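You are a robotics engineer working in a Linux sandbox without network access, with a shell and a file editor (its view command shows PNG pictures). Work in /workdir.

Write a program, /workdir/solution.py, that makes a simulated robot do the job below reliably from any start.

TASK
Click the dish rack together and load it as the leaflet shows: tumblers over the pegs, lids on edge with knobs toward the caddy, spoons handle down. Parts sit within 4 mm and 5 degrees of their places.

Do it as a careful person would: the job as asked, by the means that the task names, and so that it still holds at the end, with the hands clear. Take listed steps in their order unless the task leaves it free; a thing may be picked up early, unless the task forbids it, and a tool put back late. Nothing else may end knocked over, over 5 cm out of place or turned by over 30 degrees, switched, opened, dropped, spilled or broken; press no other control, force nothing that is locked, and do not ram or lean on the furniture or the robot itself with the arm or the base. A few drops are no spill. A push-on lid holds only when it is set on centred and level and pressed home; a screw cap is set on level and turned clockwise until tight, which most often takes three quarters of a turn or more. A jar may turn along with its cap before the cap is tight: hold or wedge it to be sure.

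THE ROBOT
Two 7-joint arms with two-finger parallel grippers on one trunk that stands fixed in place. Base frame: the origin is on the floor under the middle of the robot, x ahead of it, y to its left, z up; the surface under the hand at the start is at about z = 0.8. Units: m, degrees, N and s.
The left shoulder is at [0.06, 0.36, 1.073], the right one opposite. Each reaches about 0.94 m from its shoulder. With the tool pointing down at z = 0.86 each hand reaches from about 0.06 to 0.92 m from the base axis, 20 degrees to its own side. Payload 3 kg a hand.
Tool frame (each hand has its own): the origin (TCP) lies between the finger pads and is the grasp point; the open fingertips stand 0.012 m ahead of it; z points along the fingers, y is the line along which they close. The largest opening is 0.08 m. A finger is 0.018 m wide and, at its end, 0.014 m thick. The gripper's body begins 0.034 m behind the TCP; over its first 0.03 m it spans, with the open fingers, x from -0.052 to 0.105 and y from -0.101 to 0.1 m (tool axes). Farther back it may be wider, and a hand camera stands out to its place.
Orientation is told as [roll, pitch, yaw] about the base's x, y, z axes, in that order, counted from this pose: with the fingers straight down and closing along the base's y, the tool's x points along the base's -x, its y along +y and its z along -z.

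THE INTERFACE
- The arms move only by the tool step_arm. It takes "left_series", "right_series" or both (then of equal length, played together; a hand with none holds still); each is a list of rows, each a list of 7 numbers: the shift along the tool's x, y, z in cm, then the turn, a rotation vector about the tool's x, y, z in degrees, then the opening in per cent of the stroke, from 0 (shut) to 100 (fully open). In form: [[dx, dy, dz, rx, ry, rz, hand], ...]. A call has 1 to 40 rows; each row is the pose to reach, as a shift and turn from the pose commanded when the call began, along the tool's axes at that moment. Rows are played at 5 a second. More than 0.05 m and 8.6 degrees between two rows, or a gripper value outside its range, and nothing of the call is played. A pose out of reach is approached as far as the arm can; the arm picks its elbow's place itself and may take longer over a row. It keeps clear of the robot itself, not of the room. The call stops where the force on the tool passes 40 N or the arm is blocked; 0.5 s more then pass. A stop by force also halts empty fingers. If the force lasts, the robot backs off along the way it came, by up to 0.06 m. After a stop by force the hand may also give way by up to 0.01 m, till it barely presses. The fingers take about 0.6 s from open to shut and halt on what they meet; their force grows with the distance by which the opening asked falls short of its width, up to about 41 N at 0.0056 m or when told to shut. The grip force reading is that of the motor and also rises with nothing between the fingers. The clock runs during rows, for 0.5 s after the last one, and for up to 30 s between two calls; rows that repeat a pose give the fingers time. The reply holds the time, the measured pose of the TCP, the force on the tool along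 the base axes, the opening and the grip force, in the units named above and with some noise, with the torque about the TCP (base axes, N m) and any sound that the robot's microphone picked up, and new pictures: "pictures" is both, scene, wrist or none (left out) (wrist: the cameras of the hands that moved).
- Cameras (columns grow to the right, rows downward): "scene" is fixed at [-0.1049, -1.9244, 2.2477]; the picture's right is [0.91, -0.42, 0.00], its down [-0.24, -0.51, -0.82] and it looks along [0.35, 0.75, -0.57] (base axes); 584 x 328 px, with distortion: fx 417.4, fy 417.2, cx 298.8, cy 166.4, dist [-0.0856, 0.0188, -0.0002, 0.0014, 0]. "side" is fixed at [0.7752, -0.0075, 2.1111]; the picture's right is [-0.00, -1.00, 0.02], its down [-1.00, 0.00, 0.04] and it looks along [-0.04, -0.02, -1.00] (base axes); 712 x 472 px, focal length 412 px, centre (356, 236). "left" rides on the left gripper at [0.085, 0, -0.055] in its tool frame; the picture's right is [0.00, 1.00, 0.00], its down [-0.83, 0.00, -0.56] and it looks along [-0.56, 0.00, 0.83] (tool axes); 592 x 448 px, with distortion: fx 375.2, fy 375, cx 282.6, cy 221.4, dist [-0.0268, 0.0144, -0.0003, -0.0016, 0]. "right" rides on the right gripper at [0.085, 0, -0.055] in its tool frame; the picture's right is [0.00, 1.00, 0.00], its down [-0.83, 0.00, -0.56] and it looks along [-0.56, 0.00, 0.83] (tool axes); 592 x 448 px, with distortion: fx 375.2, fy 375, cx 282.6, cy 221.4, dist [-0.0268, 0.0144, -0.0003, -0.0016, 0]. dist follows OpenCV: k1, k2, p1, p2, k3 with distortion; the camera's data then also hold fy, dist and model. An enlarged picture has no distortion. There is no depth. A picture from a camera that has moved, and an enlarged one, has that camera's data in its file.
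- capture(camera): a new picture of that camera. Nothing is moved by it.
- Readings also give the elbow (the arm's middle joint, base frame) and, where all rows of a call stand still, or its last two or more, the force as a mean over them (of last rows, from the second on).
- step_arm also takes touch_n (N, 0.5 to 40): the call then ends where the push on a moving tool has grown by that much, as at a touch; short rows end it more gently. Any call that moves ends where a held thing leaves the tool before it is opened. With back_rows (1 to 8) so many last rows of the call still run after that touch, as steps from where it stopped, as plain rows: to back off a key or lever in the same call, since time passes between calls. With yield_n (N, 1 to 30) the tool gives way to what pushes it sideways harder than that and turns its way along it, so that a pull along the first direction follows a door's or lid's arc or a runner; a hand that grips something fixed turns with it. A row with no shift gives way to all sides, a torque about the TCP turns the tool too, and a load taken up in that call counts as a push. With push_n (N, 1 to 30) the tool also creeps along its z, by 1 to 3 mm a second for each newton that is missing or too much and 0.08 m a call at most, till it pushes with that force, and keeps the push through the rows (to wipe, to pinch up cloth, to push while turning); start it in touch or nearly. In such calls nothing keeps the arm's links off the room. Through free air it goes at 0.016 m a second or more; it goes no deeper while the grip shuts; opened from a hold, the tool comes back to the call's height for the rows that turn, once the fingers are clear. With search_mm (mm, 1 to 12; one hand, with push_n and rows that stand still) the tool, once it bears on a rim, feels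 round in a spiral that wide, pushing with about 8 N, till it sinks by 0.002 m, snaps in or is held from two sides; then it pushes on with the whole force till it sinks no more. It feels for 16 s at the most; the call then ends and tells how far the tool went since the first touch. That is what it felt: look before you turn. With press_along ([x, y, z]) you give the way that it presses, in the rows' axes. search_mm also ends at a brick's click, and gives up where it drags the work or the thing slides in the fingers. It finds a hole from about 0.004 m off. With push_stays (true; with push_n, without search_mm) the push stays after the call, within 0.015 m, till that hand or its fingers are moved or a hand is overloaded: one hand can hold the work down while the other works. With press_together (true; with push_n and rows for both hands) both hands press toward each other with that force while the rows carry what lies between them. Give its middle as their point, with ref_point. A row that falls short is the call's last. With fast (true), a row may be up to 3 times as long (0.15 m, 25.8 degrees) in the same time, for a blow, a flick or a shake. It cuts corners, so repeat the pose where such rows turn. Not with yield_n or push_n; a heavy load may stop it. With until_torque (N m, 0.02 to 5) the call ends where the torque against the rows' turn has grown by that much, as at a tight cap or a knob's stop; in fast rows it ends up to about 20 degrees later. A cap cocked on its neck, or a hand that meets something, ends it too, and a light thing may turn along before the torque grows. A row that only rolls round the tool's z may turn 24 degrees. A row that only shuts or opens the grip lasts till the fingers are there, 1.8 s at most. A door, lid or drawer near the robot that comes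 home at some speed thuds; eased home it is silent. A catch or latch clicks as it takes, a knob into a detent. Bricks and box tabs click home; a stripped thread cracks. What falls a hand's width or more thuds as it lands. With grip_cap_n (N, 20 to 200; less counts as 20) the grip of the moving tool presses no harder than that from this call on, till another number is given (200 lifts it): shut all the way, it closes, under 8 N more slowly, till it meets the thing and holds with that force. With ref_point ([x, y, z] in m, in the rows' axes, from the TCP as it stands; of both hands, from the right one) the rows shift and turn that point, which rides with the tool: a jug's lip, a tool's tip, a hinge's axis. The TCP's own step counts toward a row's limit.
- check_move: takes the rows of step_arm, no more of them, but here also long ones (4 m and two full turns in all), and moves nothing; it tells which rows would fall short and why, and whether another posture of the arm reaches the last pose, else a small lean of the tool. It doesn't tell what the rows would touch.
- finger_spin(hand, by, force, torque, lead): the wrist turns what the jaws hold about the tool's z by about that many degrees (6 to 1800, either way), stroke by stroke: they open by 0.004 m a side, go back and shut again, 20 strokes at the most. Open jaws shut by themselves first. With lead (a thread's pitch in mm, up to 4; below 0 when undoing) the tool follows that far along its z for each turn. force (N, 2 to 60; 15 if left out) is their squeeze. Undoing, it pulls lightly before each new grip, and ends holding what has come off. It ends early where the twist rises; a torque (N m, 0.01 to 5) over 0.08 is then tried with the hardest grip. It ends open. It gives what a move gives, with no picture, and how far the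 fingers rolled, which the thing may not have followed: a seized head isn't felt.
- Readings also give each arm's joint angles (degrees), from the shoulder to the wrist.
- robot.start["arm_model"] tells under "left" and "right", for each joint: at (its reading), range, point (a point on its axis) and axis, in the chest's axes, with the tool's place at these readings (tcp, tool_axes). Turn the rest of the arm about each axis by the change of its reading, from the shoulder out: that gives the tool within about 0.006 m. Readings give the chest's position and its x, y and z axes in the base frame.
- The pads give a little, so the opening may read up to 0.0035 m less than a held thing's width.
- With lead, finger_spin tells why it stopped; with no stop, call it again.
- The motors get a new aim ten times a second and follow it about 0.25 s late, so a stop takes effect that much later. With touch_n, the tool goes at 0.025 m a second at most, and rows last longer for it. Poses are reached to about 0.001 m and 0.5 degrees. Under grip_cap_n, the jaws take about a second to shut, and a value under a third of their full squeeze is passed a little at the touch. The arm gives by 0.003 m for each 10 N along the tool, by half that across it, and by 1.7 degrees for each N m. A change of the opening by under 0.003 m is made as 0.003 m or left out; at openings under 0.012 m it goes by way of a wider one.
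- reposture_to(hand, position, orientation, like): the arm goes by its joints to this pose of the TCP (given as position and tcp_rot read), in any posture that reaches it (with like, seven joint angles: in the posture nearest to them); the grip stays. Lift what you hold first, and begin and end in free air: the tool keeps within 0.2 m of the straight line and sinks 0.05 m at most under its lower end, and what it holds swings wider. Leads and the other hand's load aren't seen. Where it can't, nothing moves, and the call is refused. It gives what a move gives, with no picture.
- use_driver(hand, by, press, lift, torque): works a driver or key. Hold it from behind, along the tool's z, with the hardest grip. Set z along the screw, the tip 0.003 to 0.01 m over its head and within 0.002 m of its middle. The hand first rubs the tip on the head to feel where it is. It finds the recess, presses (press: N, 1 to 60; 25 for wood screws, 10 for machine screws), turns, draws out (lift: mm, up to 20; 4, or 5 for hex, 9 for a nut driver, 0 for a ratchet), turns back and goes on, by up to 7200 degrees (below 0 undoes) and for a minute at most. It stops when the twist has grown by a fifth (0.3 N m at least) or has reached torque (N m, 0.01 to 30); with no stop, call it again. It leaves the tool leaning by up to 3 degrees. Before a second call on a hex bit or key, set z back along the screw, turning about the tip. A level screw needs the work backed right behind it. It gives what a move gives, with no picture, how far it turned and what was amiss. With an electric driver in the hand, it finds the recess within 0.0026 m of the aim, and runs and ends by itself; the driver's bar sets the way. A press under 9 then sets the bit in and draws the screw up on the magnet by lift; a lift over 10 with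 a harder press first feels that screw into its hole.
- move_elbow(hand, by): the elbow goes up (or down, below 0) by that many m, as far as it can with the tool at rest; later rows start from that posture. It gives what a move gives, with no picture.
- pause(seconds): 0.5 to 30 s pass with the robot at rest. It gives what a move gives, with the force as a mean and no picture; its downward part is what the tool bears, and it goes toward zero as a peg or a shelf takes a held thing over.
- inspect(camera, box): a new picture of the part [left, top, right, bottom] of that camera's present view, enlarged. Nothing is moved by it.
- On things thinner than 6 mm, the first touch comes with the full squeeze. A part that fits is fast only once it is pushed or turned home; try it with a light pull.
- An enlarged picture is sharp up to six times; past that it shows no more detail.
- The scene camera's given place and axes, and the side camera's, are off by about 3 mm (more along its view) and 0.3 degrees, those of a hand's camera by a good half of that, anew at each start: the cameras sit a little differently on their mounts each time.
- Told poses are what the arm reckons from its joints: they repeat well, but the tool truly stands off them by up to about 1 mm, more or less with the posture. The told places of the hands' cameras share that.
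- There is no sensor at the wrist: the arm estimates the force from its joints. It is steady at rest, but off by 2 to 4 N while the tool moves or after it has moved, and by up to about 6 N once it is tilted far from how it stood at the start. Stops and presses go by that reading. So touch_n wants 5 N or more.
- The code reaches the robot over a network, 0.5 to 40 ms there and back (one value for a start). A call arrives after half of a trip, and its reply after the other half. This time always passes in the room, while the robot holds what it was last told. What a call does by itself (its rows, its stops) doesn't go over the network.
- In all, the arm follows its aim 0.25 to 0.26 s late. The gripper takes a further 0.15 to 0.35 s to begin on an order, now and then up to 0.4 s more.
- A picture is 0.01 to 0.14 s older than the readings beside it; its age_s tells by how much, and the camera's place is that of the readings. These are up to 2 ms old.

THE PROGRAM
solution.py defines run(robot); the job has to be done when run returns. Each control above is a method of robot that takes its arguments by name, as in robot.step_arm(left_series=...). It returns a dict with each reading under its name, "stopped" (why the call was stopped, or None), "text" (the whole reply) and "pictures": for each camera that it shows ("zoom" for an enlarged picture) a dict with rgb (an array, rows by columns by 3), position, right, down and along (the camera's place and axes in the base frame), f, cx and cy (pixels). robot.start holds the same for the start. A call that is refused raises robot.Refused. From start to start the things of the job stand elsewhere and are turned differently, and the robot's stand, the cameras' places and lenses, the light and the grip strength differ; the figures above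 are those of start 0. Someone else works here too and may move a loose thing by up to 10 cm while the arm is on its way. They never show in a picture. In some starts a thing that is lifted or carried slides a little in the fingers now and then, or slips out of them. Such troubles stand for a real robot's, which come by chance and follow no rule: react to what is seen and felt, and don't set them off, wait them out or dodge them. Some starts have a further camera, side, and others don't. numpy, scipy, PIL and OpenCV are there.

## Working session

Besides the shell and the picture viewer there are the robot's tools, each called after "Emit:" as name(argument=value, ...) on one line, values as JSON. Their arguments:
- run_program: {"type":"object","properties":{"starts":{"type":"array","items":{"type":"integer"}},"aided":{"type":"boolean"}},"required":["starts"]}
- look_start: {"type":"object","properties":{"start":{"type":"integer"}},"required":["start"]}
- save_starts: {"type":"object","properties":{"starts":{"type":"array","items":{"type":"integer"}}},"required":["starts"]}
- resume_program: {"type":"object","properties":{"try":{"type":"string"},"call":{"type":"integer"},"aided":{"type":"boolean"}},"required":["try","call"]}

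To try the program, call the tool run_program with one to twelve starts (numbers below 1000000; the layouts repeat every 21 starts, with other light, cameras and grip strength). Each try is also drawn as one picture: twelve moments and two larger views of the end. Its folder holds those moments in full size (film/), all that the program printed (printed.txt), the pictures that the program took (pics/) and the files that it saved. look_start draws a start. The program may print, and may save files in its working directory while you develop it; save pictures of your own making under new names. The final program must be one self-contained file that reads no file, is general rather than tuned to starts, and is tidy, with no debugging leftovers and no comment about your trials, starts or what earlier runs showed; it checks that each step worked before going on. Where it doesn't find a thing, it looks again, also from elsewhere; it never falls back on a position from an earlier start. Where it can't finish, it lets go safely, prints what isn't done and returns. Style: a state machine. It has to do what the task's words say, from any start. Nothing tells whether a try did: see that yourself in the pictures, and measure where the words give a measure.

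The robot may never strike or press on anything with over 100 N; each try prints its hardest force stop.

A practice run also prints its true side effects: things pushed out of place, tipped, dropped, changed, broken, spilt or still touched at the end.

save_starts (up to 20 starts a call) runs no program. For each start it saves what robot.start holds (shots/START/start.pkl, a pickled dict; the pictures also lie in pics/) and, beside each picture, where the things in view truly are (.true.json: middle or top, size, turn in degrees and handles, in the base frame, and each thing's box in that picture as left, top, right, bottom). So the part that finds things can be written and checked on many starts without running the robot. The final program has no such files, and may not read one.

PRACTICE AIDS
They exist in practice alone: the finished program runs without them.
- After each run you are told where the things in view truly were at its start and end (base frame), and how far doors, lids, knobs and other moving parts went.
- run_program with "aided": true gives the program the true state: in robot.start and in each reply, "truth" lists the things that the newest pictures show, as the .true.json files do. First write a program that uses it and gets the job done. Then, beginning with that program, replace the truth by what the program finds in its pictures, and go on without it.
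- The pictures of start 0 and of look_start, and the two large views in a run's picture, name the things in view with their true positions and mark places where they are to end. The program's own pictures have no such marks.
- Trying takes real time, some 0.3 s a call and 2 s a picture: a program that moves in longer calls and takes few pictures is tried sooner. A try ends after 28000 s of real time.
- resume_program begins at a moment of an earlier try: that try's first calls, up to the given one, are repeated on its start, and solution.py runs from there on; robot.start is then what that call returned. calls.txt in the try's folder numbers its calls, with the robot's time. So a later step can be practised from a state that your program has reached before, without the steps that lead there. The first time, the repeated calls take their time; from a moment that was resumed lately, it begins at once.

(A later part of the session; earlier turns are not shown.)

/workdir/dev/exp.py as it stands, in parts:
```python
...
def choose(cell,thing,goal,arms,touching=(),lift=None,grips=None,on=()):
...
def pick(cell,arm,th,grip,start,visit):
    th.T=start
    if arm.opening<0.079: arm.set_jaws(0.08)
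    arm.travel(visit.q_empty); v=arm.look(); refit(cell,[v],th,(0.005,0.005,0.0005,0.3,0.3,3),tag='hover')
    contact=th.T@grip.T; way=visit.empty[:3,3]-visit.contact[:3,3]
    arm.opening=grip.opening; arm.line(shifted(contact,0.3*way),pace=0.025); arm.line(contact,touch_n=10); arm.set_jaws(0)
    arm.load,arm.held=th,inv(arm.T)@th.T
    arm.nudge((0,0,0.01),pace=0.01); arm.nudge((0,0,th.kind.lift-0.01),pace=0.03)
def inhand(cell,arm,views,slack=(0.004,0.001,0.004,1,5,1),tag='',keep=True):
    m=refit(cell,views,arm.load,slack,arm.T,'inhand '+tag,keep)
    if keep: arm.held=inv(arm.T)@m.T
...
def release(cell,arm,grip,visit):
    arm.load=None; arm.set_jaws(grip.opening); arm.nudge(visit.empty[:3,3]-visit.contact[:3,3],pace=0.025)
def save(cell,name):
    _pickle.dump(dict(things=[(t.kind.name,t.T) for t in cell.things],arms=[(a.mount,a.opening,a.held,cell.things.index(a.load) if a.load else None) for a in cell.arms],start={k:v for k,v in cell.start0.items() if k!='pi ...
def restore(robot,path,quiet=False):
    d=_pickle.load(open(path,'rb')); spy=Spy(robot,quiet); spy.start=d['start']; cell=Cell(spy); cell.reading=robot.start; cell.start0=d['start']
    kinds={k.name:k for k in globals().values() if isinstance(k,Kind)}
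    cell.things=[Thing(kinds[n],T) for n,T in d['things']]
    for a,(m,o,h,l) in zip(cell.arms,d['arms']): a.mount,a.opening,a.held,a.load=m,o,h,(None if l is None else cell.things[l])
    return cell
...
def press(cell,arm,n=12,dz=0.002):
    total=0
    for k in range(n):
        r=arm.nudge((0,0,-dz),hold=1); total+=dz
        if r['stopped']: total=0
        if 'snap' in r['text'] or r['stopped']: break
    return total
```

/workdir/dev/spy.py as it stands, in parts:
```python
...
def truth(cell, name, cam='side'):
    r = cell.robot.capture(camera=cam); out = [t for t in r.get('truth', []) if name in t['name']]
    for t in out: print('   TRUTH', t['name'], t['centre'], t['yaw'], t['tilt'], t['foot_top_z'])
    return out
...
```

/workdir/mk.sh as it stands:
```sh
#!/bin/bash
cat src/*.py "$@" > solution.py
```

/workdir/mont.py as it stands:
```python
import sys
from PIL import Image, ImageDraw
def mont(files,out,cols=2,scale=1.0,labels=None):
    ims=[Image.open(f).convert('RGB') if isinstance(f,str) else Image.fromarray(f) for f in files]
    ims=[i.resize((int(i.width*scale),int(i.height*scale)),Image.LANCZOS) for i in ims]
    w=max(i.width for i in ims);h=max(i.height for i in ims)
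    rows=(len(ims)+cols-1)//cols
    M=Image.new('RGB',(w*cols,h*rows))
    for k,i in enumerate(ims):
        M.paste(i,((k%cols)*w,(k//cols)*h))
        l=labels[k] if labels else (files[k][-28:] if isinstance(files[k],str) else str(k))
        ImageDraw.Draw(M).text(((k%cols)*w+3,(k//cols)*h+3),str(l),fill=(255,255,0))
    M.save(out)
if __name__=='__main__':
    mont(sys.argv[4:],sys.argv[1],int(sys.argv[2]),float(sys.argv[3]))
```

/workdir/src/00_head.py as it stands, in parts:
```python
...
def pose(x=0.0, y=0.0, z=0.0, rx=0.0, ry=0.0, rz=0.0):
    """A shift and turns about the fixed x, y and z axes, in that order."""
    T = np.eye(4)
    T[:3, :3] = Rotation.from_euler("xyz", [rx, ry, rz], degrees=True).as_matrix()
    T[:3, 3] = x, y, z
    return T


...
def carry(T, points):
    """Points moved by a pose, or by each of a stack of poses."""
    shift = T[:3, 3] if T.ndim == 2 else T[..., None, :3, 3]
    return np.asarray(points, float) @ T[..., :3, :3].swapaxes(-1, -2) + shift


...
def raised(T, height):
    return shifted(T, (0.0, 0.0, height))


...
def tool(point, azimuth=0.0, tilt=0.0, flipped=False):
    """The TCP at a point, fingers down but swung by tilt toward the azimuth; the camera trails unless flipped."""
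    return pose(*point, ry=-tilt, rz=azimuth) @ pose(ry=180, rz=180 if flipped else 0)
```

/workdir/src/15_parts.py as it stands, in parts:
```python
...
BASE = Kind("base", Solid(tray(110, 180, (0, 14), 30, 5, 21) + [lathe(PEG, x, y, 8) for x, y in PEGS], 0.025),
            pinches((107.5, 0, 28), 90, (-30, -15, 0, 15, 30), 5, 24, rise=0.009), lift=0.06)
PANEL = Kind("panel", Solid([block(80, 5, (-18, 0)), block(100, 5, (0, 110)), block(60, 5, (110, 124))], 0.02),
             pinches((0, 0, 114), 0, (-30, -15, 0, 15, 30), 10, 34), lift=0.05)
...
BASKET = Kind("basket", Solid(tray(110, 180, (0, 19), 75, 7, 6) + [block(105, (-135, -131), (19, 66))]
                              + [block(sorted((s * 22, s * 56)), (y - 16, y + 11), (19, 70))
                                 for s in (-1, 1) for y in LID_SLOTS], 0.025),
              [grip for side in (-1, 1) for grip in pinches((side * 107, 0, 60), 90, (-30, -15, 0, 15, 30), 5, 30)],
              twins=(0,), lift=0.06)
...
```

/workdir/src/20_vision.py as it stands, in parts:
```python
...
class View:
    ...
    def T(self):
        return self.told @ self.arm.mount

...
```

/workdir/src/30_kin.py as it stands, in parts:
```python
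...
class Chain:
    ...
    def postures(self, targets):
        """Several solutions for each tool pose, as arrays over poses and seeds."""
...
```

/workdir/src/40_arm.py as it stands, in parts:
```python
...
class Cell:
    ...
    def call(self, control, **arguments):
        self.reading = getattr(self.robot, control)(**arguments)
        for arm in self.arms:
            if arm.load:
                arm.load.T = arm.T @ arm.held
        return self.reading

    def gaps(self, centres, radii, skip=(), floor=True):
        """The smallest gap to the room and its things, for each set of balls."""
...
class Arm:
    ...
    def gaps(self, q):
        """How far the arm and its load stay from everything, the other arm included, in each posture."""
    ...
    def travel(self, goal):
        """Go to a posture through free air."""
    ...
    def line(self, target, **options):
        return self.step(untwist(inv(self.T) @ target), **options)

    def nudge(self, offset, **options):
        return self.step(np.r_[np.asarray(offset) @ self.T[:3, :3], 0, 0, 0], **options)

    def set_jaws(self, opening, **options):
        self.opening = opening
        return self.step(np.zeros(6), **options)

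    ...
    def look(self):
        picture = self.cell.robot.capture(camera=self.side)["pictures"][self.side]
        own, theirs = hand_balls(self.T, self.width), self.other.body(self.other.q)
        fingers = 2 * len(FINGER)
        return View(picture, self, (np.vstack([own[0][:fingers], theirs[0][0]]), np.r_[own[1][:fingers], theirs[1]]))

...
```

Emit:
resume_program(try="012_start3", call=110, aided=true)

```text
start 3: the program crashed; ended at 172 s after 31 calls; force stops 1, the hardest at 49 N; side effects: none; picture: runs/013_start3/film.png
truly, at the start (base frame, m): rack base middle [0.797, -0.098, 0.829], turned -163.0 degrees; small tumbler middle [0.467, -0.405, 0.844], turned -91.0 degrees; small tumbler middle [0.464, -0.51, 0.844], turned -91.0 degrees; small tumbler middle [0.461, -0.615, 0.844], turned -91.0 degrees; small tumbler middle [0.562, -0.408, 0.844], turned -91.0 degrees; small tumbler middle [0.559, -0.513, 0.844], turned -91.0 degrees; small tumbler middle [0.556, -0.618, 0.844], turned -91.0 degrees; rack basket middle [0.726, 0.358, 0.837], turned 177.0 degrees; large washed lid middle [0.856, -0.43, 0.823], turned -91.0 degrees; large washed lid middle [0.851, -0.615, 0.823], turned -91.0 degrees; small washed lid middle [0.686, -0.431, 0.823], turned -91.0 degrees; small washed lid middle [0.682, -0.596, 0.823], turned -91.0 degrees; spoon caddy middle [0.517, 0.431, 0.842], turned -63.0 degrees; red-handled spoon middle [0.5, 0.044, 0.805], turned 92.0 degrees; red-handled spoon middle [0.526, -0.021, 0.805], turned 100.0 degrees; red-handled spoon middle [0.516, -0.099, 0.805], turned 99.0 degrees
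truly, at the end (base frame, m): rack base middle [0.747, -0.119, 0.829], turned 179.0 degrees; small tumbler middle [0.467, -0.405, 0.844], turned -91.0 degrees; small tumbler middle [0.464, -0.51, 0.844], turned -91.0 degrees; small tumbler middle [0.461, -0.615, 0.844], turned -91.0 degrees; small tumbler middle [0.562, -0.408, 0.844], turned -91.0 degrees; small tumbler middle [0.559, -0.513, 0.844], turned -91.0 degrees; small tumbler middle [0.556, -0.618, 0.844], turned -91.0 degrees; rack basket middle [0.749, -0.12, 0.979], turned 179.0 degrees; large washed lid middle [0.856, -0.43, 0.823], turned -91.0 degrees; large washed lid middle [0.851, -0.615, 0.823], turned -91.0 degrees; small washed lid middle [0.686, -0.431, 0.823], turned -91.0 degrees; small washed lid middle [0.682, -0.596, 0.823], turned -91.0 degrees; spoon caddy middle [0.517, 0.431, 0.842], turned -63.0 degrees; red-handled spoon middle [0.5, 0.044, 0.805], turned 92.0 degrees; red-handled spoon middle [0.526, -0.021, 0.805], turned 100.0 degrees; red-handled spoon middle [0.516, -0.099, 0.805], turned 99.0 degrees
e force on the tool changed by as much as was asked; the commanded pose now lies on the row's line, as far along as the tool got
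#16 t=158.4 l step p=[0.747, 0.0633, 1.0287] r=[-0.1, 0.0, 90.1] F=[-0.5, 0.6, 3.9] w=0.0
#17 t=159.3 l step p=[0.7469, 0.0633, 1.0287] r=[-0.1, 0.0, 90.1] F=[-0.9, 0.8, 7.0] w=0.0
#18 t=160.2 l step p=[0.7469, 0.0633, 1.0287] r=[-0.1, 0.0, 90.1] F=[-1.4, 1.1, 10.0] w=0.0
#19 t=161.2 l step p=[0.7469, 0.0633, 1.0287] r=[-0.2, 0.1, 90.1] F=[-1.9, 1.2, 12.9] w=0.0
#20 t=162.1 l step p=[0.7469, 0.0633, 1.0287] r=[-0.2, 0.1, 90.1] F=[-2.6, 1.6, 15.9] w=0.0
#21 t=163.0 l step p=[0.7469, 0.0633, 1.0287] r=[-0.3, 0.2, 90.1] F=[-3.1, 1.9, 18.9] w=0.0
#22 t=163.9 l step p=[0.747, 0.0633, 1.0286] r=[-0.3, 0.2, 90.1] F=[-3.6, 2.2, 21.8] w=0.0
#23 t=164.8 l step p=[0.747, 0.0633, 1.0286] r=[-0.3, 0.3, 90.1] F=[-4.2, 2.5, 24.7] w=0.0
#24 t=165.7 l step p=[0.747, 0.0633, 1.0286] r=[-0.4, 0.3, 90.1] F=[-4.8, 2.8, 27.5] w=0.0
#25 t=166.6 l step p=[0.747, 0.0633, 1.0286] r=[-0.4, 0.3, 90.1] F=[-5.7, 3.3, 30.6] w=0.0
#26 t=167.6 l step p=[0.747, 0.0633, 1.0286] r=[-0.5, 0.4, 90.1] F=[-6.2, 3.6, 33.6] w=0.0
#27 t=168.5 l step p=[0.747, 0.0633, 1.0286] r=[-0.5, 0.4, 90.1] F=[-7.0, 3.9, 36.6] w=0.0
#28 t=169.4 l step p=[0.7472, 0.063, 1.0682] r=[0.1, -0.1, 90.1] F=[0.1, 0.0, -0.7] w=0.0
   TRUTH rack basket [0.746, -0.116, 0.979] 180.0 0 [0.942, 1.017]
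#30 t=170.8 l repo p=[0.7477, 0.0631, 1.1287] r=[0.0, -0.1, 90.1] F=[1.0, -0.7, 0.2] w=0.0 dq=0
#31 t=171.9 l repo p=[0.6703, -0.0051, 1.0055] r=[18.8, -3.9, 83.5] F=[0.3, 0.7, 0.6] w=0.0101 dq=22 stopped (left hand): the force on the tool passed its limit at 49 N (the readings are from after the stop); the commanded pose is now the measured one
Traceback (most recent call last):
  File "solution.py", line 1023, in run
    q,c=L.chain.postures(np.array([raised(P,0.04)])); L.travel(q[0,c[0].argmin()])
                                                      ~~~~~~~~^^^^^^^^^^^^^^^^^^^^
  File "solution.py", line 844, in travel
    raise Trouble(f"the {self.side} arm was stopped: {reply['stopped']}")
<run_path>.Trouble: the left arm was stopped: stopped (left hand): the force on the tool passed its limit at 49 N (the readings are from after the stop); the commanded pose is now the measured one
```

```bash
cd /workdir && head -32 runs/013_start3/printed.txt | cut -c1-220; ls runs/013_start3; python mont.py v/a.png 2 0.6 runs/013_start3/o0*.jpg
```

```text
   FIT reg base d=[0. 0. 0.] [-0.  0.  0.] sup=0.00 n=0
   FIT reg base d=[-0.6 -1.3 -0.2] [ 0.  -0.  -0.1] sup=0.94 n=137
   FIT inhand own basket d=[ 0.3  0.  -0.8] [ 0.1 -0.  -0. ] sup=0.87 n=729
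   FIT inhand watch basket d=[2.4 1.1 0.3] [-0.5 -0.3  0. ] sup=0.84 n=645
   FIT inhand  basket d=[ 0.4  0.  -0.2] [-0.4 -0.4  0.1] sup=0.80 n=1372
contact (array([ 639.5, -114.3, 1002.1]), array([179.7,  14.7,  90. ]))
#5 t=142.1 l step p=[0.64, -0.114, 1.0239] r=[0.1, -14.6, -89.7] F=[0.3, 0.9, -2.6] w=0.005
#6 t=143.7 l step p=[0.6387, -0.1151, 1.001] r=[1.2, -15.0, -90.5] F=[-0.7, -1.1, 5.9] w=0.005
   FIT reg base d=[-0.8 -1.1 -0.2] [ 0.  -0.  -0.1] sup=0.93 n=137
   FIT inhand touch basket d=[1.8 1.1 1.1] [-0.7  0.2 -0.2] sup=0.88 n=731
#8 t=145.7 l step p=[0.6383, -0.1149, 1.0011] r=[1.2, -15.0, -90.5] F=[0.4, -0.7, 0.4] w=0.03
#9 t=146.6 l step p=[0.64, -0.1145, 1.0561] r=[0.6, -14.8, -90.4] F=[1.0, -0.2, 0.6] w=0.03
   TRUTH rack basket [0.746, -0.116, 0.979] 180.0 0 [0.942, 1.017]
   FIT reg base d=[-0.8 -1.  -0.2] [ 0.  -0.  -0.1] sup=0.96 n=137
   FIT  basket d=[ 1.2  2.2 -1.3] [0.2 0.5 0.3] sup=0.84 n=773
basket in base (array([  1. ,   0.7, 141.2]), array([-0.2, -0.4,  0. ]))
#12 t=149.0 r repo p=[0.4012, -0.3599, 1.2494] r=[-0.2, -10.0, 0.2] F=[0.5, 0.1, 0.2] w=0.0341 dq=0
#13 t=150.1 l step p=[0.6399, -0.1147, 1.0565] r=[0.7, -14.9, -90.4] F=[0.5, 0.3, 0.4] w=0.0
#14 t=154.9 l repo p=[0.7471, 0.0629, 1.0673] r=[0.0, -0.1, 90.2] F=[1.3, 0.6, 0.9] w=0.0 dq=2
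#15 t=157.5 l step p=[0.7469, 0.0632, 1.0288] r=[0.0, -0.1, 90.1] F=[0.0, 0.2, 0.6] w=0.0 stopped in row 2 (left hand): the force on the tool changed by as much as was asked; the commanded pose now lies on the row's line
#16 t=158.4 l step p=[0.747, 0.0633, 1.0287] r=[-0.1, 0.0, 90.1] F=[-0.5, 0.6, 3.9] w=0.0
#17 t=159.3 l step p=[0.7469, 0.0633, 1.0287] r=[-0.1, 0.0, 90.1] F=[-0.9, 0.8, 7.0] w=0.0
#18 t=160.2 l step p=[0.7469, 0.0633, 1.0287] r=[-0.1, 0.0, 90.1] F=[-1.4, 1.1, 10.0] w=0.0
#19 t=161.2 l step p=[0.7469, 0.0633, 1.0287] r=[-0.2, 0.1, 90.1] F=[-1.9, 1.2, 12.9] w=0.0
#20 t=162.1 l step p=[0.7469, 0.0633, 1.0287] r=[-0.2, 0.1, 90.1] F=[-2.6, 1.6, 15.9] w=0.0
#21 t=163.0 l step p=[0.7469, 0.0633, 1.0287] r=[-0.3, 0.2, 90.1] F=[-3.1, 1.9, 18.9] w=0.0
#22 t=163.9 l step p=[0.747, 0.0633, 1.0286] r=[-0.3, 0.2, 90.1] F=[-3.6, 2.2, 21.8] w=0.0
#23 t=164.8 l step p=[0.747, 0.0633, 1.0286] r=[-0.3, 0.3, 90.1] F=[-4.2, 2.5, 24.7] w=0.0
#24 t=165.7 l step p=[0.747, 0.0633, 1.0286] r=[-0.4, 0.3, 90.1] F=[-4.8, 2.8, 27.5] w=0.0
#25 t=166.6 l step p=[0.747, 0.0633, 1.0286] r=[-0.4, 0.3, 90.1] F=[-5.7, 3.3, 30.6] w=0.0
#26 t=167.6 l step p=[0.747, 0.0633, 1.0286] r=[-0.5, 0.4, 90.1] F=[-6.2, 3.6, 33.6] w=0.0
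#27 t=168.5 l step p=[0.747, 0.0633, 1.0286] r=[-0.5, 0.4, 90.1] F=[-7.0, 3.9, 36.6] w=0.0
calls.txt
film
film.png
o01_basket.jpg
o01_basket.pkl
o02_basketw.jpg
o02_basketw.pkl
o03_touch.jpg
o03_touch.pkl
o04_set.jpg
o04_set.pkl
pics
printed.txt
solution.py
```

View /workdir/v/a.png

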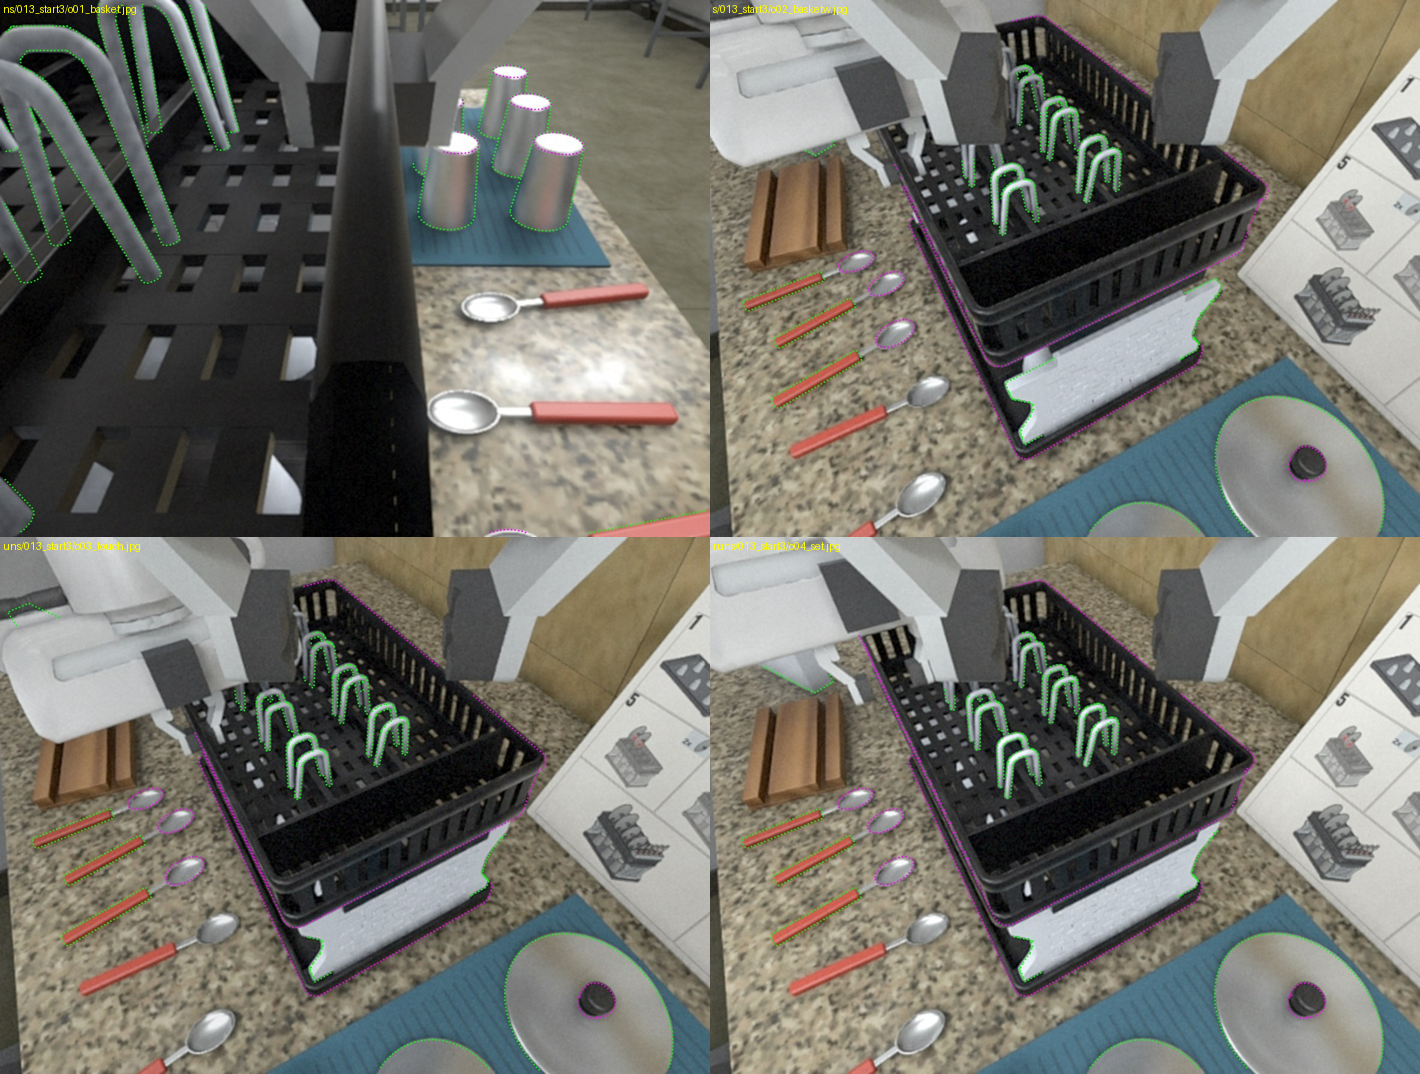

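```bash
cd /workdir && ls v | tr '\n' ' '; grep -n "heard" -r runs/01[123]_start3/printed.txt | cut -c1-250
```

```text
a.png b.png c.png d.png s0.png runs/011_start3/printed.txt:21:#61 t=78.1 r step p=[0.7452, -0.2851, 0.9454] r=[0.1, -0.4, -0.6] F=[-7.2, 1.4, 13.3] w=0.0101 heard: snap
runs/012_start3/printed.txt:20:#61 t=77.9 r step p=[0.7437, -0.2844, 0.9453] r=[-0.2, -0.1, -0.3] F=[-8.4, 0.4, 22.5] w=0.0101 heard: snap
runs/012_start3/printed.txt:41:#89 t=110.5 l step p=[0.7453, 0.0518, 0.946] r=[0.2, 15.0, 179.8] F=[-4.3, 1.7, 20.9] w=0.0101 heard: snap
```

```bash
cd /workdir && ls runs/003_start0/pics runs/004_start3/pics runs/005_start3/pics | grep -i zoom | head -40; ls pics | head; grep -n inspect dev/*.py | head
```

```text
001_zoom.json
001_zoom.png
002_zoom.json
002_zoom.png
003_zoom.json
003_zoom.png
004_zoom.json
004_zoom.png
005_zoom.json
005_zoom.png
006_zoom.json
006_zoom.png
007_zoom.json
007_zoom.png
008_zoom.json
008_zoom.png
009_zoom.json
009_zoom.png
002_zoom.json
002_zoom.png
003_zoom.json
003_zoom.png
004_zoom.json
004_zoom.png
005_zoom.json
005_zoom.png
dev/xlib.py:46:        return s.r.inspect(camera=c,box=box)['pictures']['zoom']
```

```bash
cd /workdir && python mont.py v/a.png 5 0.4 runs/003_start0/pics/*zoom.png runs/004_start3/pics/*zoom.png; ls runs/003_start0/pics/*zoom.png runs/004_start3/pics/*zoom.png runs/005_start3/pics/*zoom.png | tr '\n' ' '
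```

```text
runs/003_start0/pics/001_zoom.png runs/003_start0/pics/002_zoom.png runs/003_start0/pics/003_zoom.png runs/003_start0/pics/004_zoom.png runs/003_start0/pics/005_zoom.png runs/003_start0/pics/006_zoom.png runs/003_start0/pics/007_zoom.png runs/003_start0/pics/008_zoom.png runs/003_start0/pics/009_zoom.png runs/005_start3/pics/002_zoom.png runs/005_start3/pics/003_zoom.png runs/005_start3/pics/004_zoom.png runs/005_start3/pics/005_zoom.png Traceback (most recent call last):
  File "/workdir/mont.py", line 15, in <module>
    mont(sys.argv[4:],sys.argv[1],int(sys.argv[2]),float(sys.argv[3]))
    ~~~~^^^^^^^^^^^^^^^^^^^^^^^^^^^^^^^^^^^^^^^^^^^^^^^^^^^^^^^^^^^^^^
  File "/workdir/mont.py", line 4, in mont
    ims=[Image.open(f).convert('RGB') if isinstance(f,str) else Image.fromarray(f) for f in files]
         ~~~~~~~~~~^^^
    fp = builtins.open(filename, "rb")
FileNotFoundError: [Errno 2] No such file or directory: 'runs/004_start3/pics/*zoom.png'
ls: cannot access 'runs/004_start3/pics/*zoom.png': No such file or directory
```

View /workdir/v/a.png

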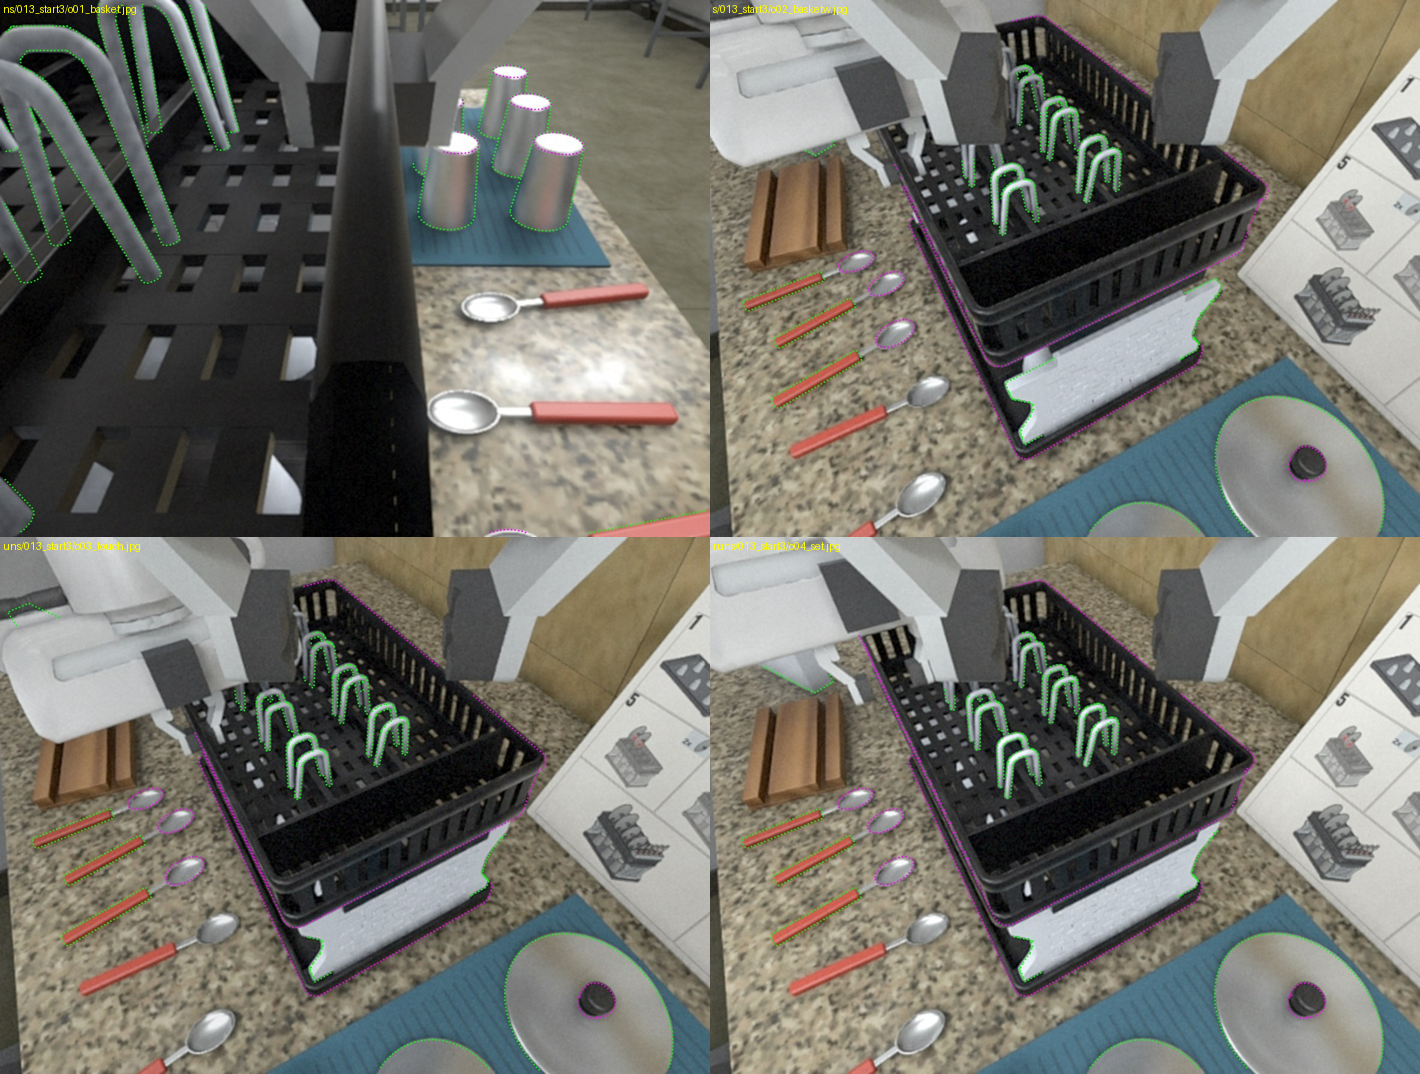

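```bash
cd /workdir && python mont.py v/a.png 2 0.9 runs/005_start3/pics/*zoom.png; python -c "
from PIL import Image; print(Image.open('/workdir/v/a.png').size)"
```

```text
(1064, 810)
```

View /workdir/v/a.png

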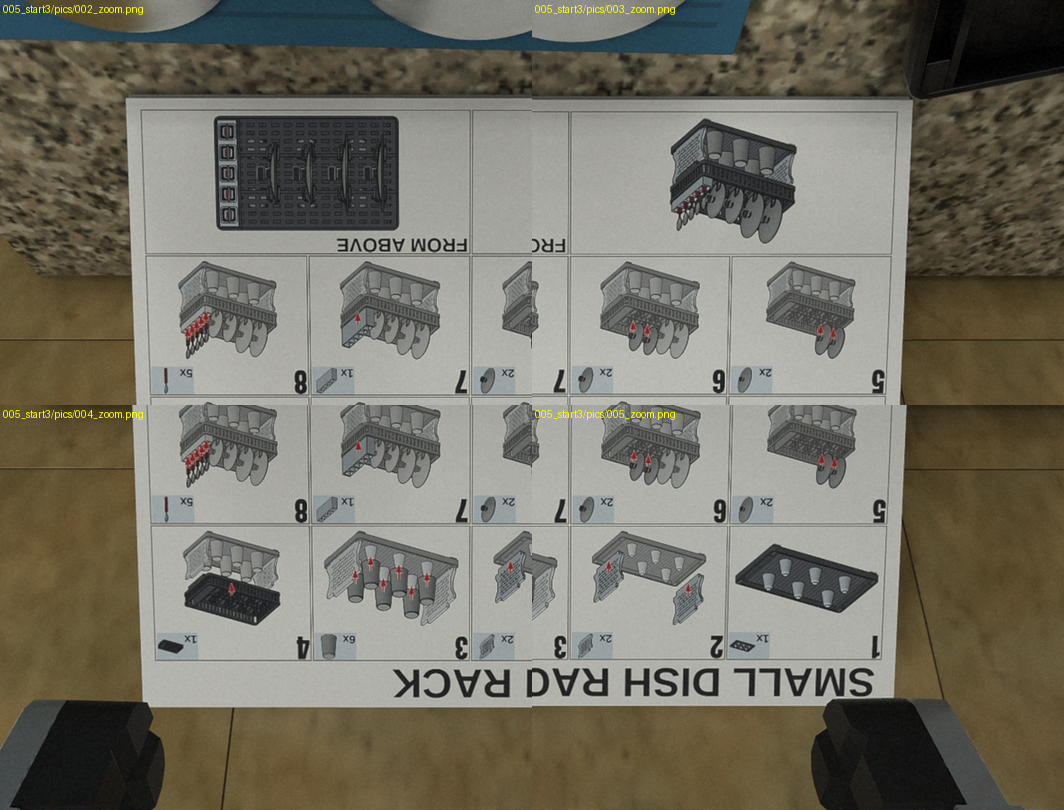

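```bash
cd /workdir && cat > dev/e9.py <<'EOF'
def goto(arm,T):
    q,c=arm.chain.postures(np.array([T])); k=c[0].argmin(); assert np.isfinite(c[0,k]) and arm.gaps(q[0,k])[0]>0.003,(c,arm.gaps(q[0,k])); arm.travel(q[0,k])
def run(robot):
    cell=restore(robot,'/workdir/runs/012_start3/b.pkl'); L,R=cell.arms
    of=lambda k:[t for t in cell.things if t.kind is k]
    base,bk=of(BASE)[0],of(BASKET)[0]; end=base.T@pose(z=0.142); arm=L
    cell.robot.quiet=True
    arm.line(raised(end@inv(arm.held),0.03)); 
    contact=end@inv(arm.held); cell.robot.quiet=False
    arm.line(raised(contact,0.022)); arm.line(raised(contact,-0.006),touch_n=10)
    arm.load=None; bk.T=end; arm.set_jaws(0.03); arm.nudge((0,0,0.08)); cell.robot.quiet=True; L.travel(L.home)
    R.set_jaws(0)
    for y,z in ((0.041-0.07,0.019),(-0.177,0.075)):
        P=tool(carry(bk.T,(0,y,z+0.012)),0,0)
        goto(R,raised(P,0.08)); cell.robot.quiet=False
        R.line(raised(P,0.01));R.line(raised(P,-0.01),touch_n=7); total=press(cell,R,7,0.004); R.nudge((0,0,0.08+total)); cell.robot.quiet=True; truth(cell,'basket')
    R.set_jaws(0.03)
    P=bk.T@tool((-0.107,0,0.06),90,15); goto(R,raised(P,0.08)); R.line(P); R.set_jaws(0); cell.robot.quiet=False
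    for k in range(3): R.nudge((0,0,0.004),hold=2)
    truth(cell,'rack'); R.nudge((0,0,-0.012)); R.set_jaws(0.03); R.nudge((0,0,0.08)); truth(cell,'rack');cell.robot.quiet=True
    R.travel(R.home); save(cell,'c')
EOF
./mk.sh dev/spy.py dev/exp.py dev/e9.py
```

```text
(no output)
```

Emit:
resume_program(try="012_start3", call=110, aided=true)

```text
start 3: the program ran to its end; ended at 187 s after 43 calls; force stops 2, the hardest at 45 N; side effects: none; picture: runs/014_start3/film.png
truly, at the start (base frame, m): rack base middle [0.797, -0.098, 0.829], turned -163.0 degrees; small tumbler middle [0.467, -0.405, 0.844], turned -91.0 degrees; small tumbler middle [0.464, -0.51, 0.844], turned -91.0 degrees; small tumbler middle [0.461, -0.615, 0.844], turned -91.0 degrees; small tumbler middle [0.562, -0.408, 0.844], turned -91.0 degrees; small tumbler middle [0.559, -0.513, 0.844], turned -91.0 degrees; small tumbler middle [0.556, -0.618, 0.844], turned -91.0 degrees; rack basket middle [0.726, 0.358, 0.837], turned 177.0 degrees; large washed lid middle [0.856, -0.43, 0.823], turned -91.0 degrees; large washed lid middle [0.851, -0.615, 0.823], turned -91.0 degrees; small washed lid middle [0.686, -0.431, 0.823], turned -91.0 degrees; small washed lid middle [0.682, -0.596, 0.823], turned -91.0 degrees; spoon caddy middle [0.517, 0.431, 0.842], turned -63.0 degrees; red-handled spoon middle [0.5, 0.044, 0.805], turned 92.0 degrees; red-handled spoon middle [0.526, -0.021, 0.805], turned 100.0 degrees; red-handled spoon middle [0.516, -0.099, 0.805], turned 99.0 degrees
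truly, at the end (base frame, m): rack base middle [0.746, -0.116, 0.829], turned 180.0 degrees; small tumbler middle [0.467, -0.405, 0.844], turned -91.0 degrees; small tumbler middle [0.464, -0.51, 0.844], turned -91.0 degrees; small tumbler middle [0.461, -0.615, 0.844], turned -91.0 degrees; small tumbler middle [0.562, -0.408, 0.844], turned -91.0 degrees; small tumbler middle [0.559, -0.513, 0.844], turned -91.0 degrees; small tumbler middle [0.556, -0.618, 0.844], turned -91.0 degrees; rack basket middle [0.746, -0.115, 0.979], turned 180.0 degrees; large washed lid middle [0.856, -0.43, 0.823], turned -91.0 degrees; large washed lid middle [0.851, -0.615, 0.823], turned -91.0 degrees; small washed lid middle [0.686, -0.431, 0.823], turned -91.0 degrees; small washed lid middle [0.682, -0.596, 0.823], turned -91.0 degrees; spoon caddy middle [0.517, 0.431, 0.842], turned -63.0 degrees; red-handled spoon middle [0.5, 0.044, 0.805], turned 92.0 degrees; red-handled spoon middle [0.526, -0.021, 0.805], turned 100.0 degrees; red-handled spoon middle [0.516, -0.099, 0.805], turned 99.0 degrees
 1.0, 5.1] w=0.0101 stopped in row 2 (right hand): the force on the tool passed its limit at 41 N (the readings are from after the stop); the commanded pose is now the measured one
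#17 t=159.9 r step p=[0.7473, -0.1437, 1.0516] r=[0.1, -0.3, 0.0] F=[-0.2, -0.2, -0.8] w=0.0
   TRUTH rack basket [0.747, -0.115, 0.979] 180.0 0 [0.942, 1.017]
#20 t=162.6 r step p=[0.7455, -0.2921, 1.0388] r=[0.1, 0.0, 0.1] F=[-0.5, 0.2, 0.8] w=0.0
#21 t=164.0 r step p=[0.7456, -0.2921, 1.0289] r=[-0.1, 0.0, 0.0] F=[0.1, 0.4, 0.7] w=0.0 stopped in row 1 (right hand): the force on the tool changed by as much as was asked; the commanded pose now lies on the row's line, as far along as the tool go
#22 t=164.9 r step p=[0.7455, -0.292, 1.0289] r=[-0.1, -0.2, 0.0] F=[-1.1, 0.0, 6.7] w=0.0
#23 t=165.8 r step p=[0.7456, -0.292, 1.0289] r=[-0.1, -0.3, 0.0] F=[-2.6, -0.3, 13.0] w=0.0
#24 t=166.8 r step p=[0.7456, -0.292, 1.0288] r=[-0.1, -0.3, 0.0] F=[-4.1, -0.7, 19.4] w=0.0
#25 t=167.7 r step p=[0.7456, -0.292, 1.0288] r=[-0.1, -0.4, 0.0] F=[-5.8, -0.9, 25.8] w=0.0
#26 t=168.6 r step p=[0.7456, -0.292, 1.0288] r=[-0.1, -0.5, 0.0] F=[-7.5, -1.2, 32.0] w=0.0
#27 t=169.5 r step p=[0.7457, -0.292, 1.0288] r=[-0.1, -0.6, 0.0] F=[-9.4, -1.5, 38.3] w=0.0
#28 t=170.3 r step p=[0.7465, -0.2922, 1.029] r=[-0.1, -0.5, 0.0] F=[-0.6, 0.7, 3.8] w=0.0 stopped in row 2 (right hand): the force on the tool passed its limit at 45 N (the readings are from after the stop); the commanded pose is now the measured one
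#29 t=171.2 r step p=[0.747, -0.2925, 1.1077] r=[-0.1, -0.7, 0.0] F=[1.4, -0.9, -0.3] w=0.0
   TRUTH rack basket [0.747, -0.115, 0.979] 180.0 0 [0.942, 1.017]
#35 t=178.9 r step p=[0.6396, -0.1148, 1.0048] r=[0.7, -15.1, 89.6] F=[-1.0, 0.8, -2.6] w=0.005
#36 t=180.0 r step p=[0.6391, -0.1149, 1.0085] r=[0.8, -15.1, 89.5] F=[-1.1, 0.3, -2.8] w=0.005
#37 t=181.1 r step p=[0.6397, -0.115, 1.014] r=[0.4, -15.3, 89.6] F=[-1.0, 0.2, -3.1] w=0.005
   TRUTH rack base [0.746, -0.116, 0.829] 180.0 0 [0.8, 0.859]
   TRUTH rack basket [0.746, -0.115, 0.99] 180.0 1 [0.95, 1.029]
#39 t=181.8 r step p=[0.6392, -0.1146, 1.0024] r=[-0.1, -15.1, 89.7] F=[-1.4, 0.1, -1.8] w=0.005
#40 t=182.9 r step p=[0.6395, -0.1146, 1.0024] r=[-0.2, -15.1, 89.8] F=[-1.4, 0.1, 1.0] w=0.03
#41 t=183.8 r step p=[0.64, -0.1148, 1.0814] r=[-0.1, -15.0, 89.7] F=[1.8, 1.1, -0.2] w=0.03
   TRUTH rack base [0.746, -0.116, 0.829] 180.0 0 [0.8, 0.859]
   TRUTH rack basket [0.746, -0.115, 0.979] 180.0 0 [0.942, 1.017]
SAVED c after call 43
```

```bash
cd /workdir && cut -c1-150 runs/014_start3/printed.txt | head -24
```

```text
#2 t=139.2 l step p=[0.6387, -0.1141, 1.0242] r=[0.7, -15.1, -90.3] F=[1.2, 0.5, -1.7] w=0.005
#3 t=141.1 l step p=[0.6392, -0.1143, 1.0015] r=[0.7, -15.1, -90.3] F=[-1.8, -1.0, -0.4] w=0.005 stopped in row 1 (left hand): the force on the tool c
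#4 t=142.4 l step p=[0.6407, -0.1141, 1.0011] r=[0.7, -15.1, -89.8] F=[0.5, 0.4, 0.6] w=0.03
#5 t=144.3 l step p=[0.6398, -0.1143, 1.0811] r=[0.7, -15.1, -89.8] F=[0.7, -0.8, 0.3] w=0.03
#9 t=152.2 r step p=[0.7463, -0.1438, 0.9836] r=[0.1, 0.1, 0.0] F=[1.0, -0.5, 0.2] w=0.0
#10 t=153.6 r step p=[0.7461, -0.1436, 0.9731] r=[0.0, 0.2, 0.1] F=[0.0, 0.5, 2.5] w=0.0 stopped in row 1 (right hand): the force on the tool changed 
#11 t=154.5 r step p=[0.7462, -0.1435, 0.9729] r=[0.0, 0.0, 0.1] F=[-2.0, -0.3, 7.8] w=0.0
#12 t=155.4 r step p=[0.7462, -0.1435, 0.9729] r=[0.0, -0.1, 0.1] F=[-4.3, -1.0, 14.3] w=0.0
#13 t=156.3 r step p=[0.7462, -0.1435, 0.9729] r=[0.0, -0.1, 0.1] F=[-6.3, -1.9, 20.7] w=0.0
#14 t=157.2 r step p=[0.7462, -0.1435, 0.9729] r=[0.1, -0.2, 0.1] F=[-8.3, -2.6, 27.1] w=0.0
#15 t=158.1 r step p=[0.7462, -0.1435, 0.9729] r=[0.1, -0.2, 0.1] F=[-10.4, -3.4, 33.3] w=0.0
#16 t=159.0 r step p=[0.747, -0.1435, 0.9727] r=[0.0, -0.2, 0.1] F=[-1.0, 1.0, 5.1] w=0.0101 stopped in row 2 (right hand): the force on the tool pass
#17 t=159.9 r step p=[0.7473, -0.1437, 1.0516] r=[0.1, -0.3, 0.0] F=[-0.2, -0.2, -0.8] w=0.0
   TRUTH rack basket [0.747, -0.115, 0.979] 180.0 0 [0.942, 1.017]
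#20 t=162.6 r step p=[0.7455, -0.2921, 1.0388] r=[0.1, 0.0, 0.1] F=[-0.5, 0.2, 0.8] w=0.0
#21 t=164.0 r step p=[0.7456, -0.2921, 1.0289] r=[-0.1, 0.0, 0.0] F=[0.1, 0.4, 0.7] w=0.0 stopped in row 1 (right hand): the force on the tool changed
#22 t=164.9 r step p=[0.7455, -0.292, 1.0289] r=[-0.1, -0.2, 0.0] F=[-1.1, 0.0, 6.7] w=0.0
#23 t=165.8 r step p=[0.7456, -0.292, 1.0289] r=[-0.1, -0.3, 0.0] F=[-2.6, -0.3, 13.0] w=0.0
#24 t=166.8 r step p=[0.7456, -0.292, 1.0288] r=[-0.1, -0.3, 0.0] F=[-4.1, -0.7, 19.4] w=0.0
#25 t=167.7 r step p=[0.7456, -0.292, 1.0288] r=[-0.1, -0.4, 0.0] F=[-5.8, -0.9, 25.8] w=0.0
#26 t=168.6 r step p=[0.7456, -0.292, 1.0288] r=[-0.1, -0.5, 0.0] F=[-7.5, -1.2, 32.0] w=0.0
#27 t=169.5 r step p=[0.7457, -0.292, 1.0288] r=[-0.1, -0.6, 0.0] F=[-9.4, -1.5, 38.3] w=0.0
#28 t=170.3 r step p=[0.7465, -0.2922, 1.029] r=[-0.1, -0.5, 0.0] F=[-0.6, 0.7, 3.8] w=0.0 stopped in row 2 (right hand): the force on the tool passed
#29 t=171.2 r step p=[0.747, -0.2925, 1.1077] r=[-0.1, -0.7, 0.0] F=[1.4, -0.9, -0.3] w=0.0
```

```bash
cd /workdir && sed -n 14,22p runs/012_start3/printed.txt | cut -c1-130; cat >> dev/exp.py <<'EOF'
def goto(arm,T):
    q,c=arm.chain.postures(np.array([T])); k=c[0].argmin(); assert np.isfinite(c[0,k]) and arm.gaps(q[0,k])[0]>0.003,(c,arm.gaps(q[0,k])); arm.travel(q[0,k])
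EOF
cat > dev/e9.py <<'EOF'
def run(robot):
    cell=restore(robot,'/workdir/runs/014_start3/c.pkl'); L,R=cell.arms
    of=lambda k:[t for t in cell.things if t.kind is k]
    base,bk=of(BASE)[0],of(BASKET)[0]; cell.robot.quiet=True
    def both():
        for arm,s in ((L,1),(R,-1)):
            arm.set_jaws(0); P=tool(carry(bk.T,(0,s*np.sign(bk.T[1,1])*0.177,0.087)),0 if s<0 else -30,0 if s<0 else 5); goto(arm,raised(P,0.05)); arm.line(raised(P,0.01)); arm.line(raised(P,-0.01),touch_n=7)
        for k in range(5):
            r=cell.call('step_arm',left_series=[[0,0,0.4,0,0,0,0]]*2,right_series=[[0,0,0.4,0,0,0,0]]*2,pictures='none'); print(r['left_position'],r['right_position'],r['left_force'],r['right_force'],r['stopped'],'heard' in r['text'])
            if r['stopped']: break
        for arm in (L,R): arm.nudge((0,0,0.07))
        L.travel(L.home)
    both(); truth(cell,'basket')
    R.set_jaws(0.03); g=[g for g in BASKET.grips if g.T[0,3]<0]
    arm,grip,start,va,end,vb=choose(cell,bk,bk.T@pose(rz=180),[R],of(PANEL),on=of(PANEL),grips=g)
    pick(cell,arm,bk,grip,start,va); arm.travel(vb.q_loaded); v=arm.look(); inhand(cell,arm,[v],(0.003,0.003,0.003,3,3,2))
    contact=end@inv(arm.held); cell.robot.quiet=False
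    arm.line(raised(contact,0.022)); arm.line(raised(contact,-0.006),touch_n=10); release(cell,arm,grip,vb); bk.T=end; cell.robot.quiet=True; truth(cell,'basket')
    both(); truth(cell,'basket')
EOF
./mk.sh dev/spy.py dev/exp.py dev/e9.py; tail -2 runs/014_start3/calls.txt
```

```text
#55 t=72.4 r step p=[0.7435, -0.2847, 0.9463] r=[-0.2, 0.1, -0.3] F=[-0.5, 1.4, 4.9] w=0.0101
#56 t=73.3 r step p=[0.7435, -0.2848, 0.9463] r=[-0.2, 0.1, -0.3] F=[-1.1, 1.6, 8.3] w=0.0101
#57 t=74.2 r step p=[0.7437, -0.2847, 0.9462] r=[-0.2, 0.1, -0.3] F=[-2.0, 1.2, 11.4] w=0.0101
#58 t=75.2 r step p=[0.7439, -0.2846, 0.9462] r=[-0.2, 0.1, -0.3] F=[-3.4, 1.0, 14.7] w=0.0101
#59 t=76.1 r step p=[0.7441, -0.2845, 0.9462] r=[-0.2, 0.1, -0.3] F=[-4.0, 1.3, 16.5] w=0.0101
#60 t=77.0 r step p=[0.7442, -0.2845, 0.9461] r=[-0.2, 0.2, -0.3] F=[-4.6, 0.9, 19.5] w=0.0101
#61 t=77.9 r step p=[0.7437, -0.2844, 0.9453] r=[-0.2, -0.1, -0.3] F=[-8.4, 0.4, 22.5] w=0.0101 heard: snap
#62 t=78.6 r step p=[0.7437, -0.2844, 0.9453] r=[-0.2, -0.1, -0.3] F=[-1.2, 0.9, 6.1] w=0.0101
   FIT reg base d=[-1.9 -1.1 -0. ] [ 0.   0.  -0.1] sup=0.97 n=350
152 183.8 s capture
153 186.6 s reposture_to
```

Emit:
resume_program(try="014_start3", call=153, aided=true)

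```text
start 3: the program crashed; ended at 212 s after 18 calls; force stops 2, the hardest at 45 N; side effects: none; picture: runs/015_start3/film.png
truly, at the start (base frame, m): rack base middle [0.797, -0.098, 0.829], turned -163.0 degrees; small tumbler middle [0.467, -0.405, 0.844], turned -91.0 degrees; small tumbler middle [0.464, -0.51, 0.844], turned -91.0 degrees; small tumbler middle [0.461, -0.615, 0.844], turned -91.0 degrees; small tumbler middle [0.562, -0.408, 0.844], turned -91.0 degrees; small tumbler middle [0.559, -0.513, 0.844], turned -91.0 degrees; small tumbler middle [0.556, -0.618, 0.844], turned -91.0 degrees; rack basket middle [0.726, 0.358, 0.837], turned 177.0 degrees; large washed lid middle [0.856, -0.43, 0.823], turned -91.0 degrees; large washed lid middle [0.851, -0.615, 0.823], turned -91.0 degrees; small washed lid middle [0.686, -0.431, 0.823], turned -91.0 degrees; small washed lid middle [0.682, -0.596, 0.823], turned -91.0 degrees; spoon caddy middle [0.517, 0.431, 0.842], turned -63.0 degrees; red-handled spoon middle [0.5, 0.044, 0.805], turned 92.0 degrees; red-handled spoon middle [0.526, -0.021, 0.805], turned 100.0 degrees; red-handled spoon middle [0.516, -0.099, 0.805], turned 99.0 degrees
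truly, at the end (base frame, m): rack base middle [0.746, -0.116, 0.829], turned 180.0 degrees; small tumbler middle [0.467, -0.405, 0.844], turned -91.0 degrees; small tumbler middle [0.464, -0.51, 0.844], turned -91.0 degrees; small tumbler middle [0.461, -0.615, 0.844], turned -91.0 degrees; small tumbler middle [0.562, -0.408, 0.844], turned -91.0 degrees; small tumbler middle [0.559, -0.513, 0.844], turned -91.0 degrees; small tumbler middle [0.556, -0.618, 0.844], turned -91.0 degrees; rack basket middle [0.746, -0.115, 0.979], turned 180.0 degrees; large washed lid middle [0.856, -0.43, 0.823], turned -91.0 degrees; large washed lid middle [0.851, -0.615, 0.823], turned -91.0 degrees; small washed lid middle [0.686, -0.431, 0.823], turned -91.0 degrees; small washed lid middle [0.682, -0.596, 0.823], turned -91.0 degrees; spoon caddy middle [0.517, 0.431, 0.842], turned -63.0 degrees; red-handled spoon middle [0.5, 0.044, 0.805], turned 92.0 degrees; red-handled spoon middle [0.526, -0.021, 0.805], turned 100.0 degrees; red-handled spoon middle [0.516, -0.099, 0.805], turned 99.0 degrees
#4 t=193.7 l step p=[0.7468, 0.0621, 1.0297] r=[0.0, -5.1, -29.8] F=[1.3, -1.4, 2.6] w=0.0 stopped in row 1 (left hand): the force on the tool changed by as much as was asked; the commanded pose now lies on the row's line, as far along as the tool got
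#8 t=199.7 r step p=[0.7463, -0.292, 1.0288] r=[0.2, 0.0, 0.0] F=[0.8, -0.7, 1.5] w=0.0 stopped in row 1 (right hand): the force on the tool changed by as much as was asked; the commanded pose now lies on the row's line, as far along as the tool go
[0.747, 0.0623, 1.0297] [0.7463, -0.292, 1.0288] [0.1, 0.5, 5.6] [0.0, -0.8, 7.1] None False
[0.7471, 0.0623, 1.0296] [0.7463, -0.292, 1.0288] [-3.3, 2.0, 11.6] [-0.6, -1.0, 13.0] None False
[0.7471, 0.0623, 1.0296] [0.7463, -0.292, 1.0288] [-4.3, 2.7, 17.3] [-1.6, -1.3, 19.0] None False
[0.747, 0.0624, 1.0296] [0.7463, -0.292, 1.0288] [-4.8, 3.1, 22.7] [-2.6, -1.5, 25.3] None False
[0.7471, 0.0624, 1.0296] [0.7463, -0.2919, 1.0288] [-8.7, 4.7, 28.6] [-3.7, -1.9, 31.0] None False
   TRUTH rack basket [0.746, -0.115, 0.979] 180.0 0 [0.942, 1.017]
CHOOSE basket inf None inf
Traceback (most recent call last):
  File "solution.py", line 1021, in run
    arm,grip,start,va,end,vb=choose(cell,bk,bk.T@pose(rz=180),[R],of(PANEL),on=of(PANEL),grips=g)
    ^^^^^^^^^^^^^^^^^^^^^^^^
ValueError: not enough values to unpack (expected 6, got 0)
```

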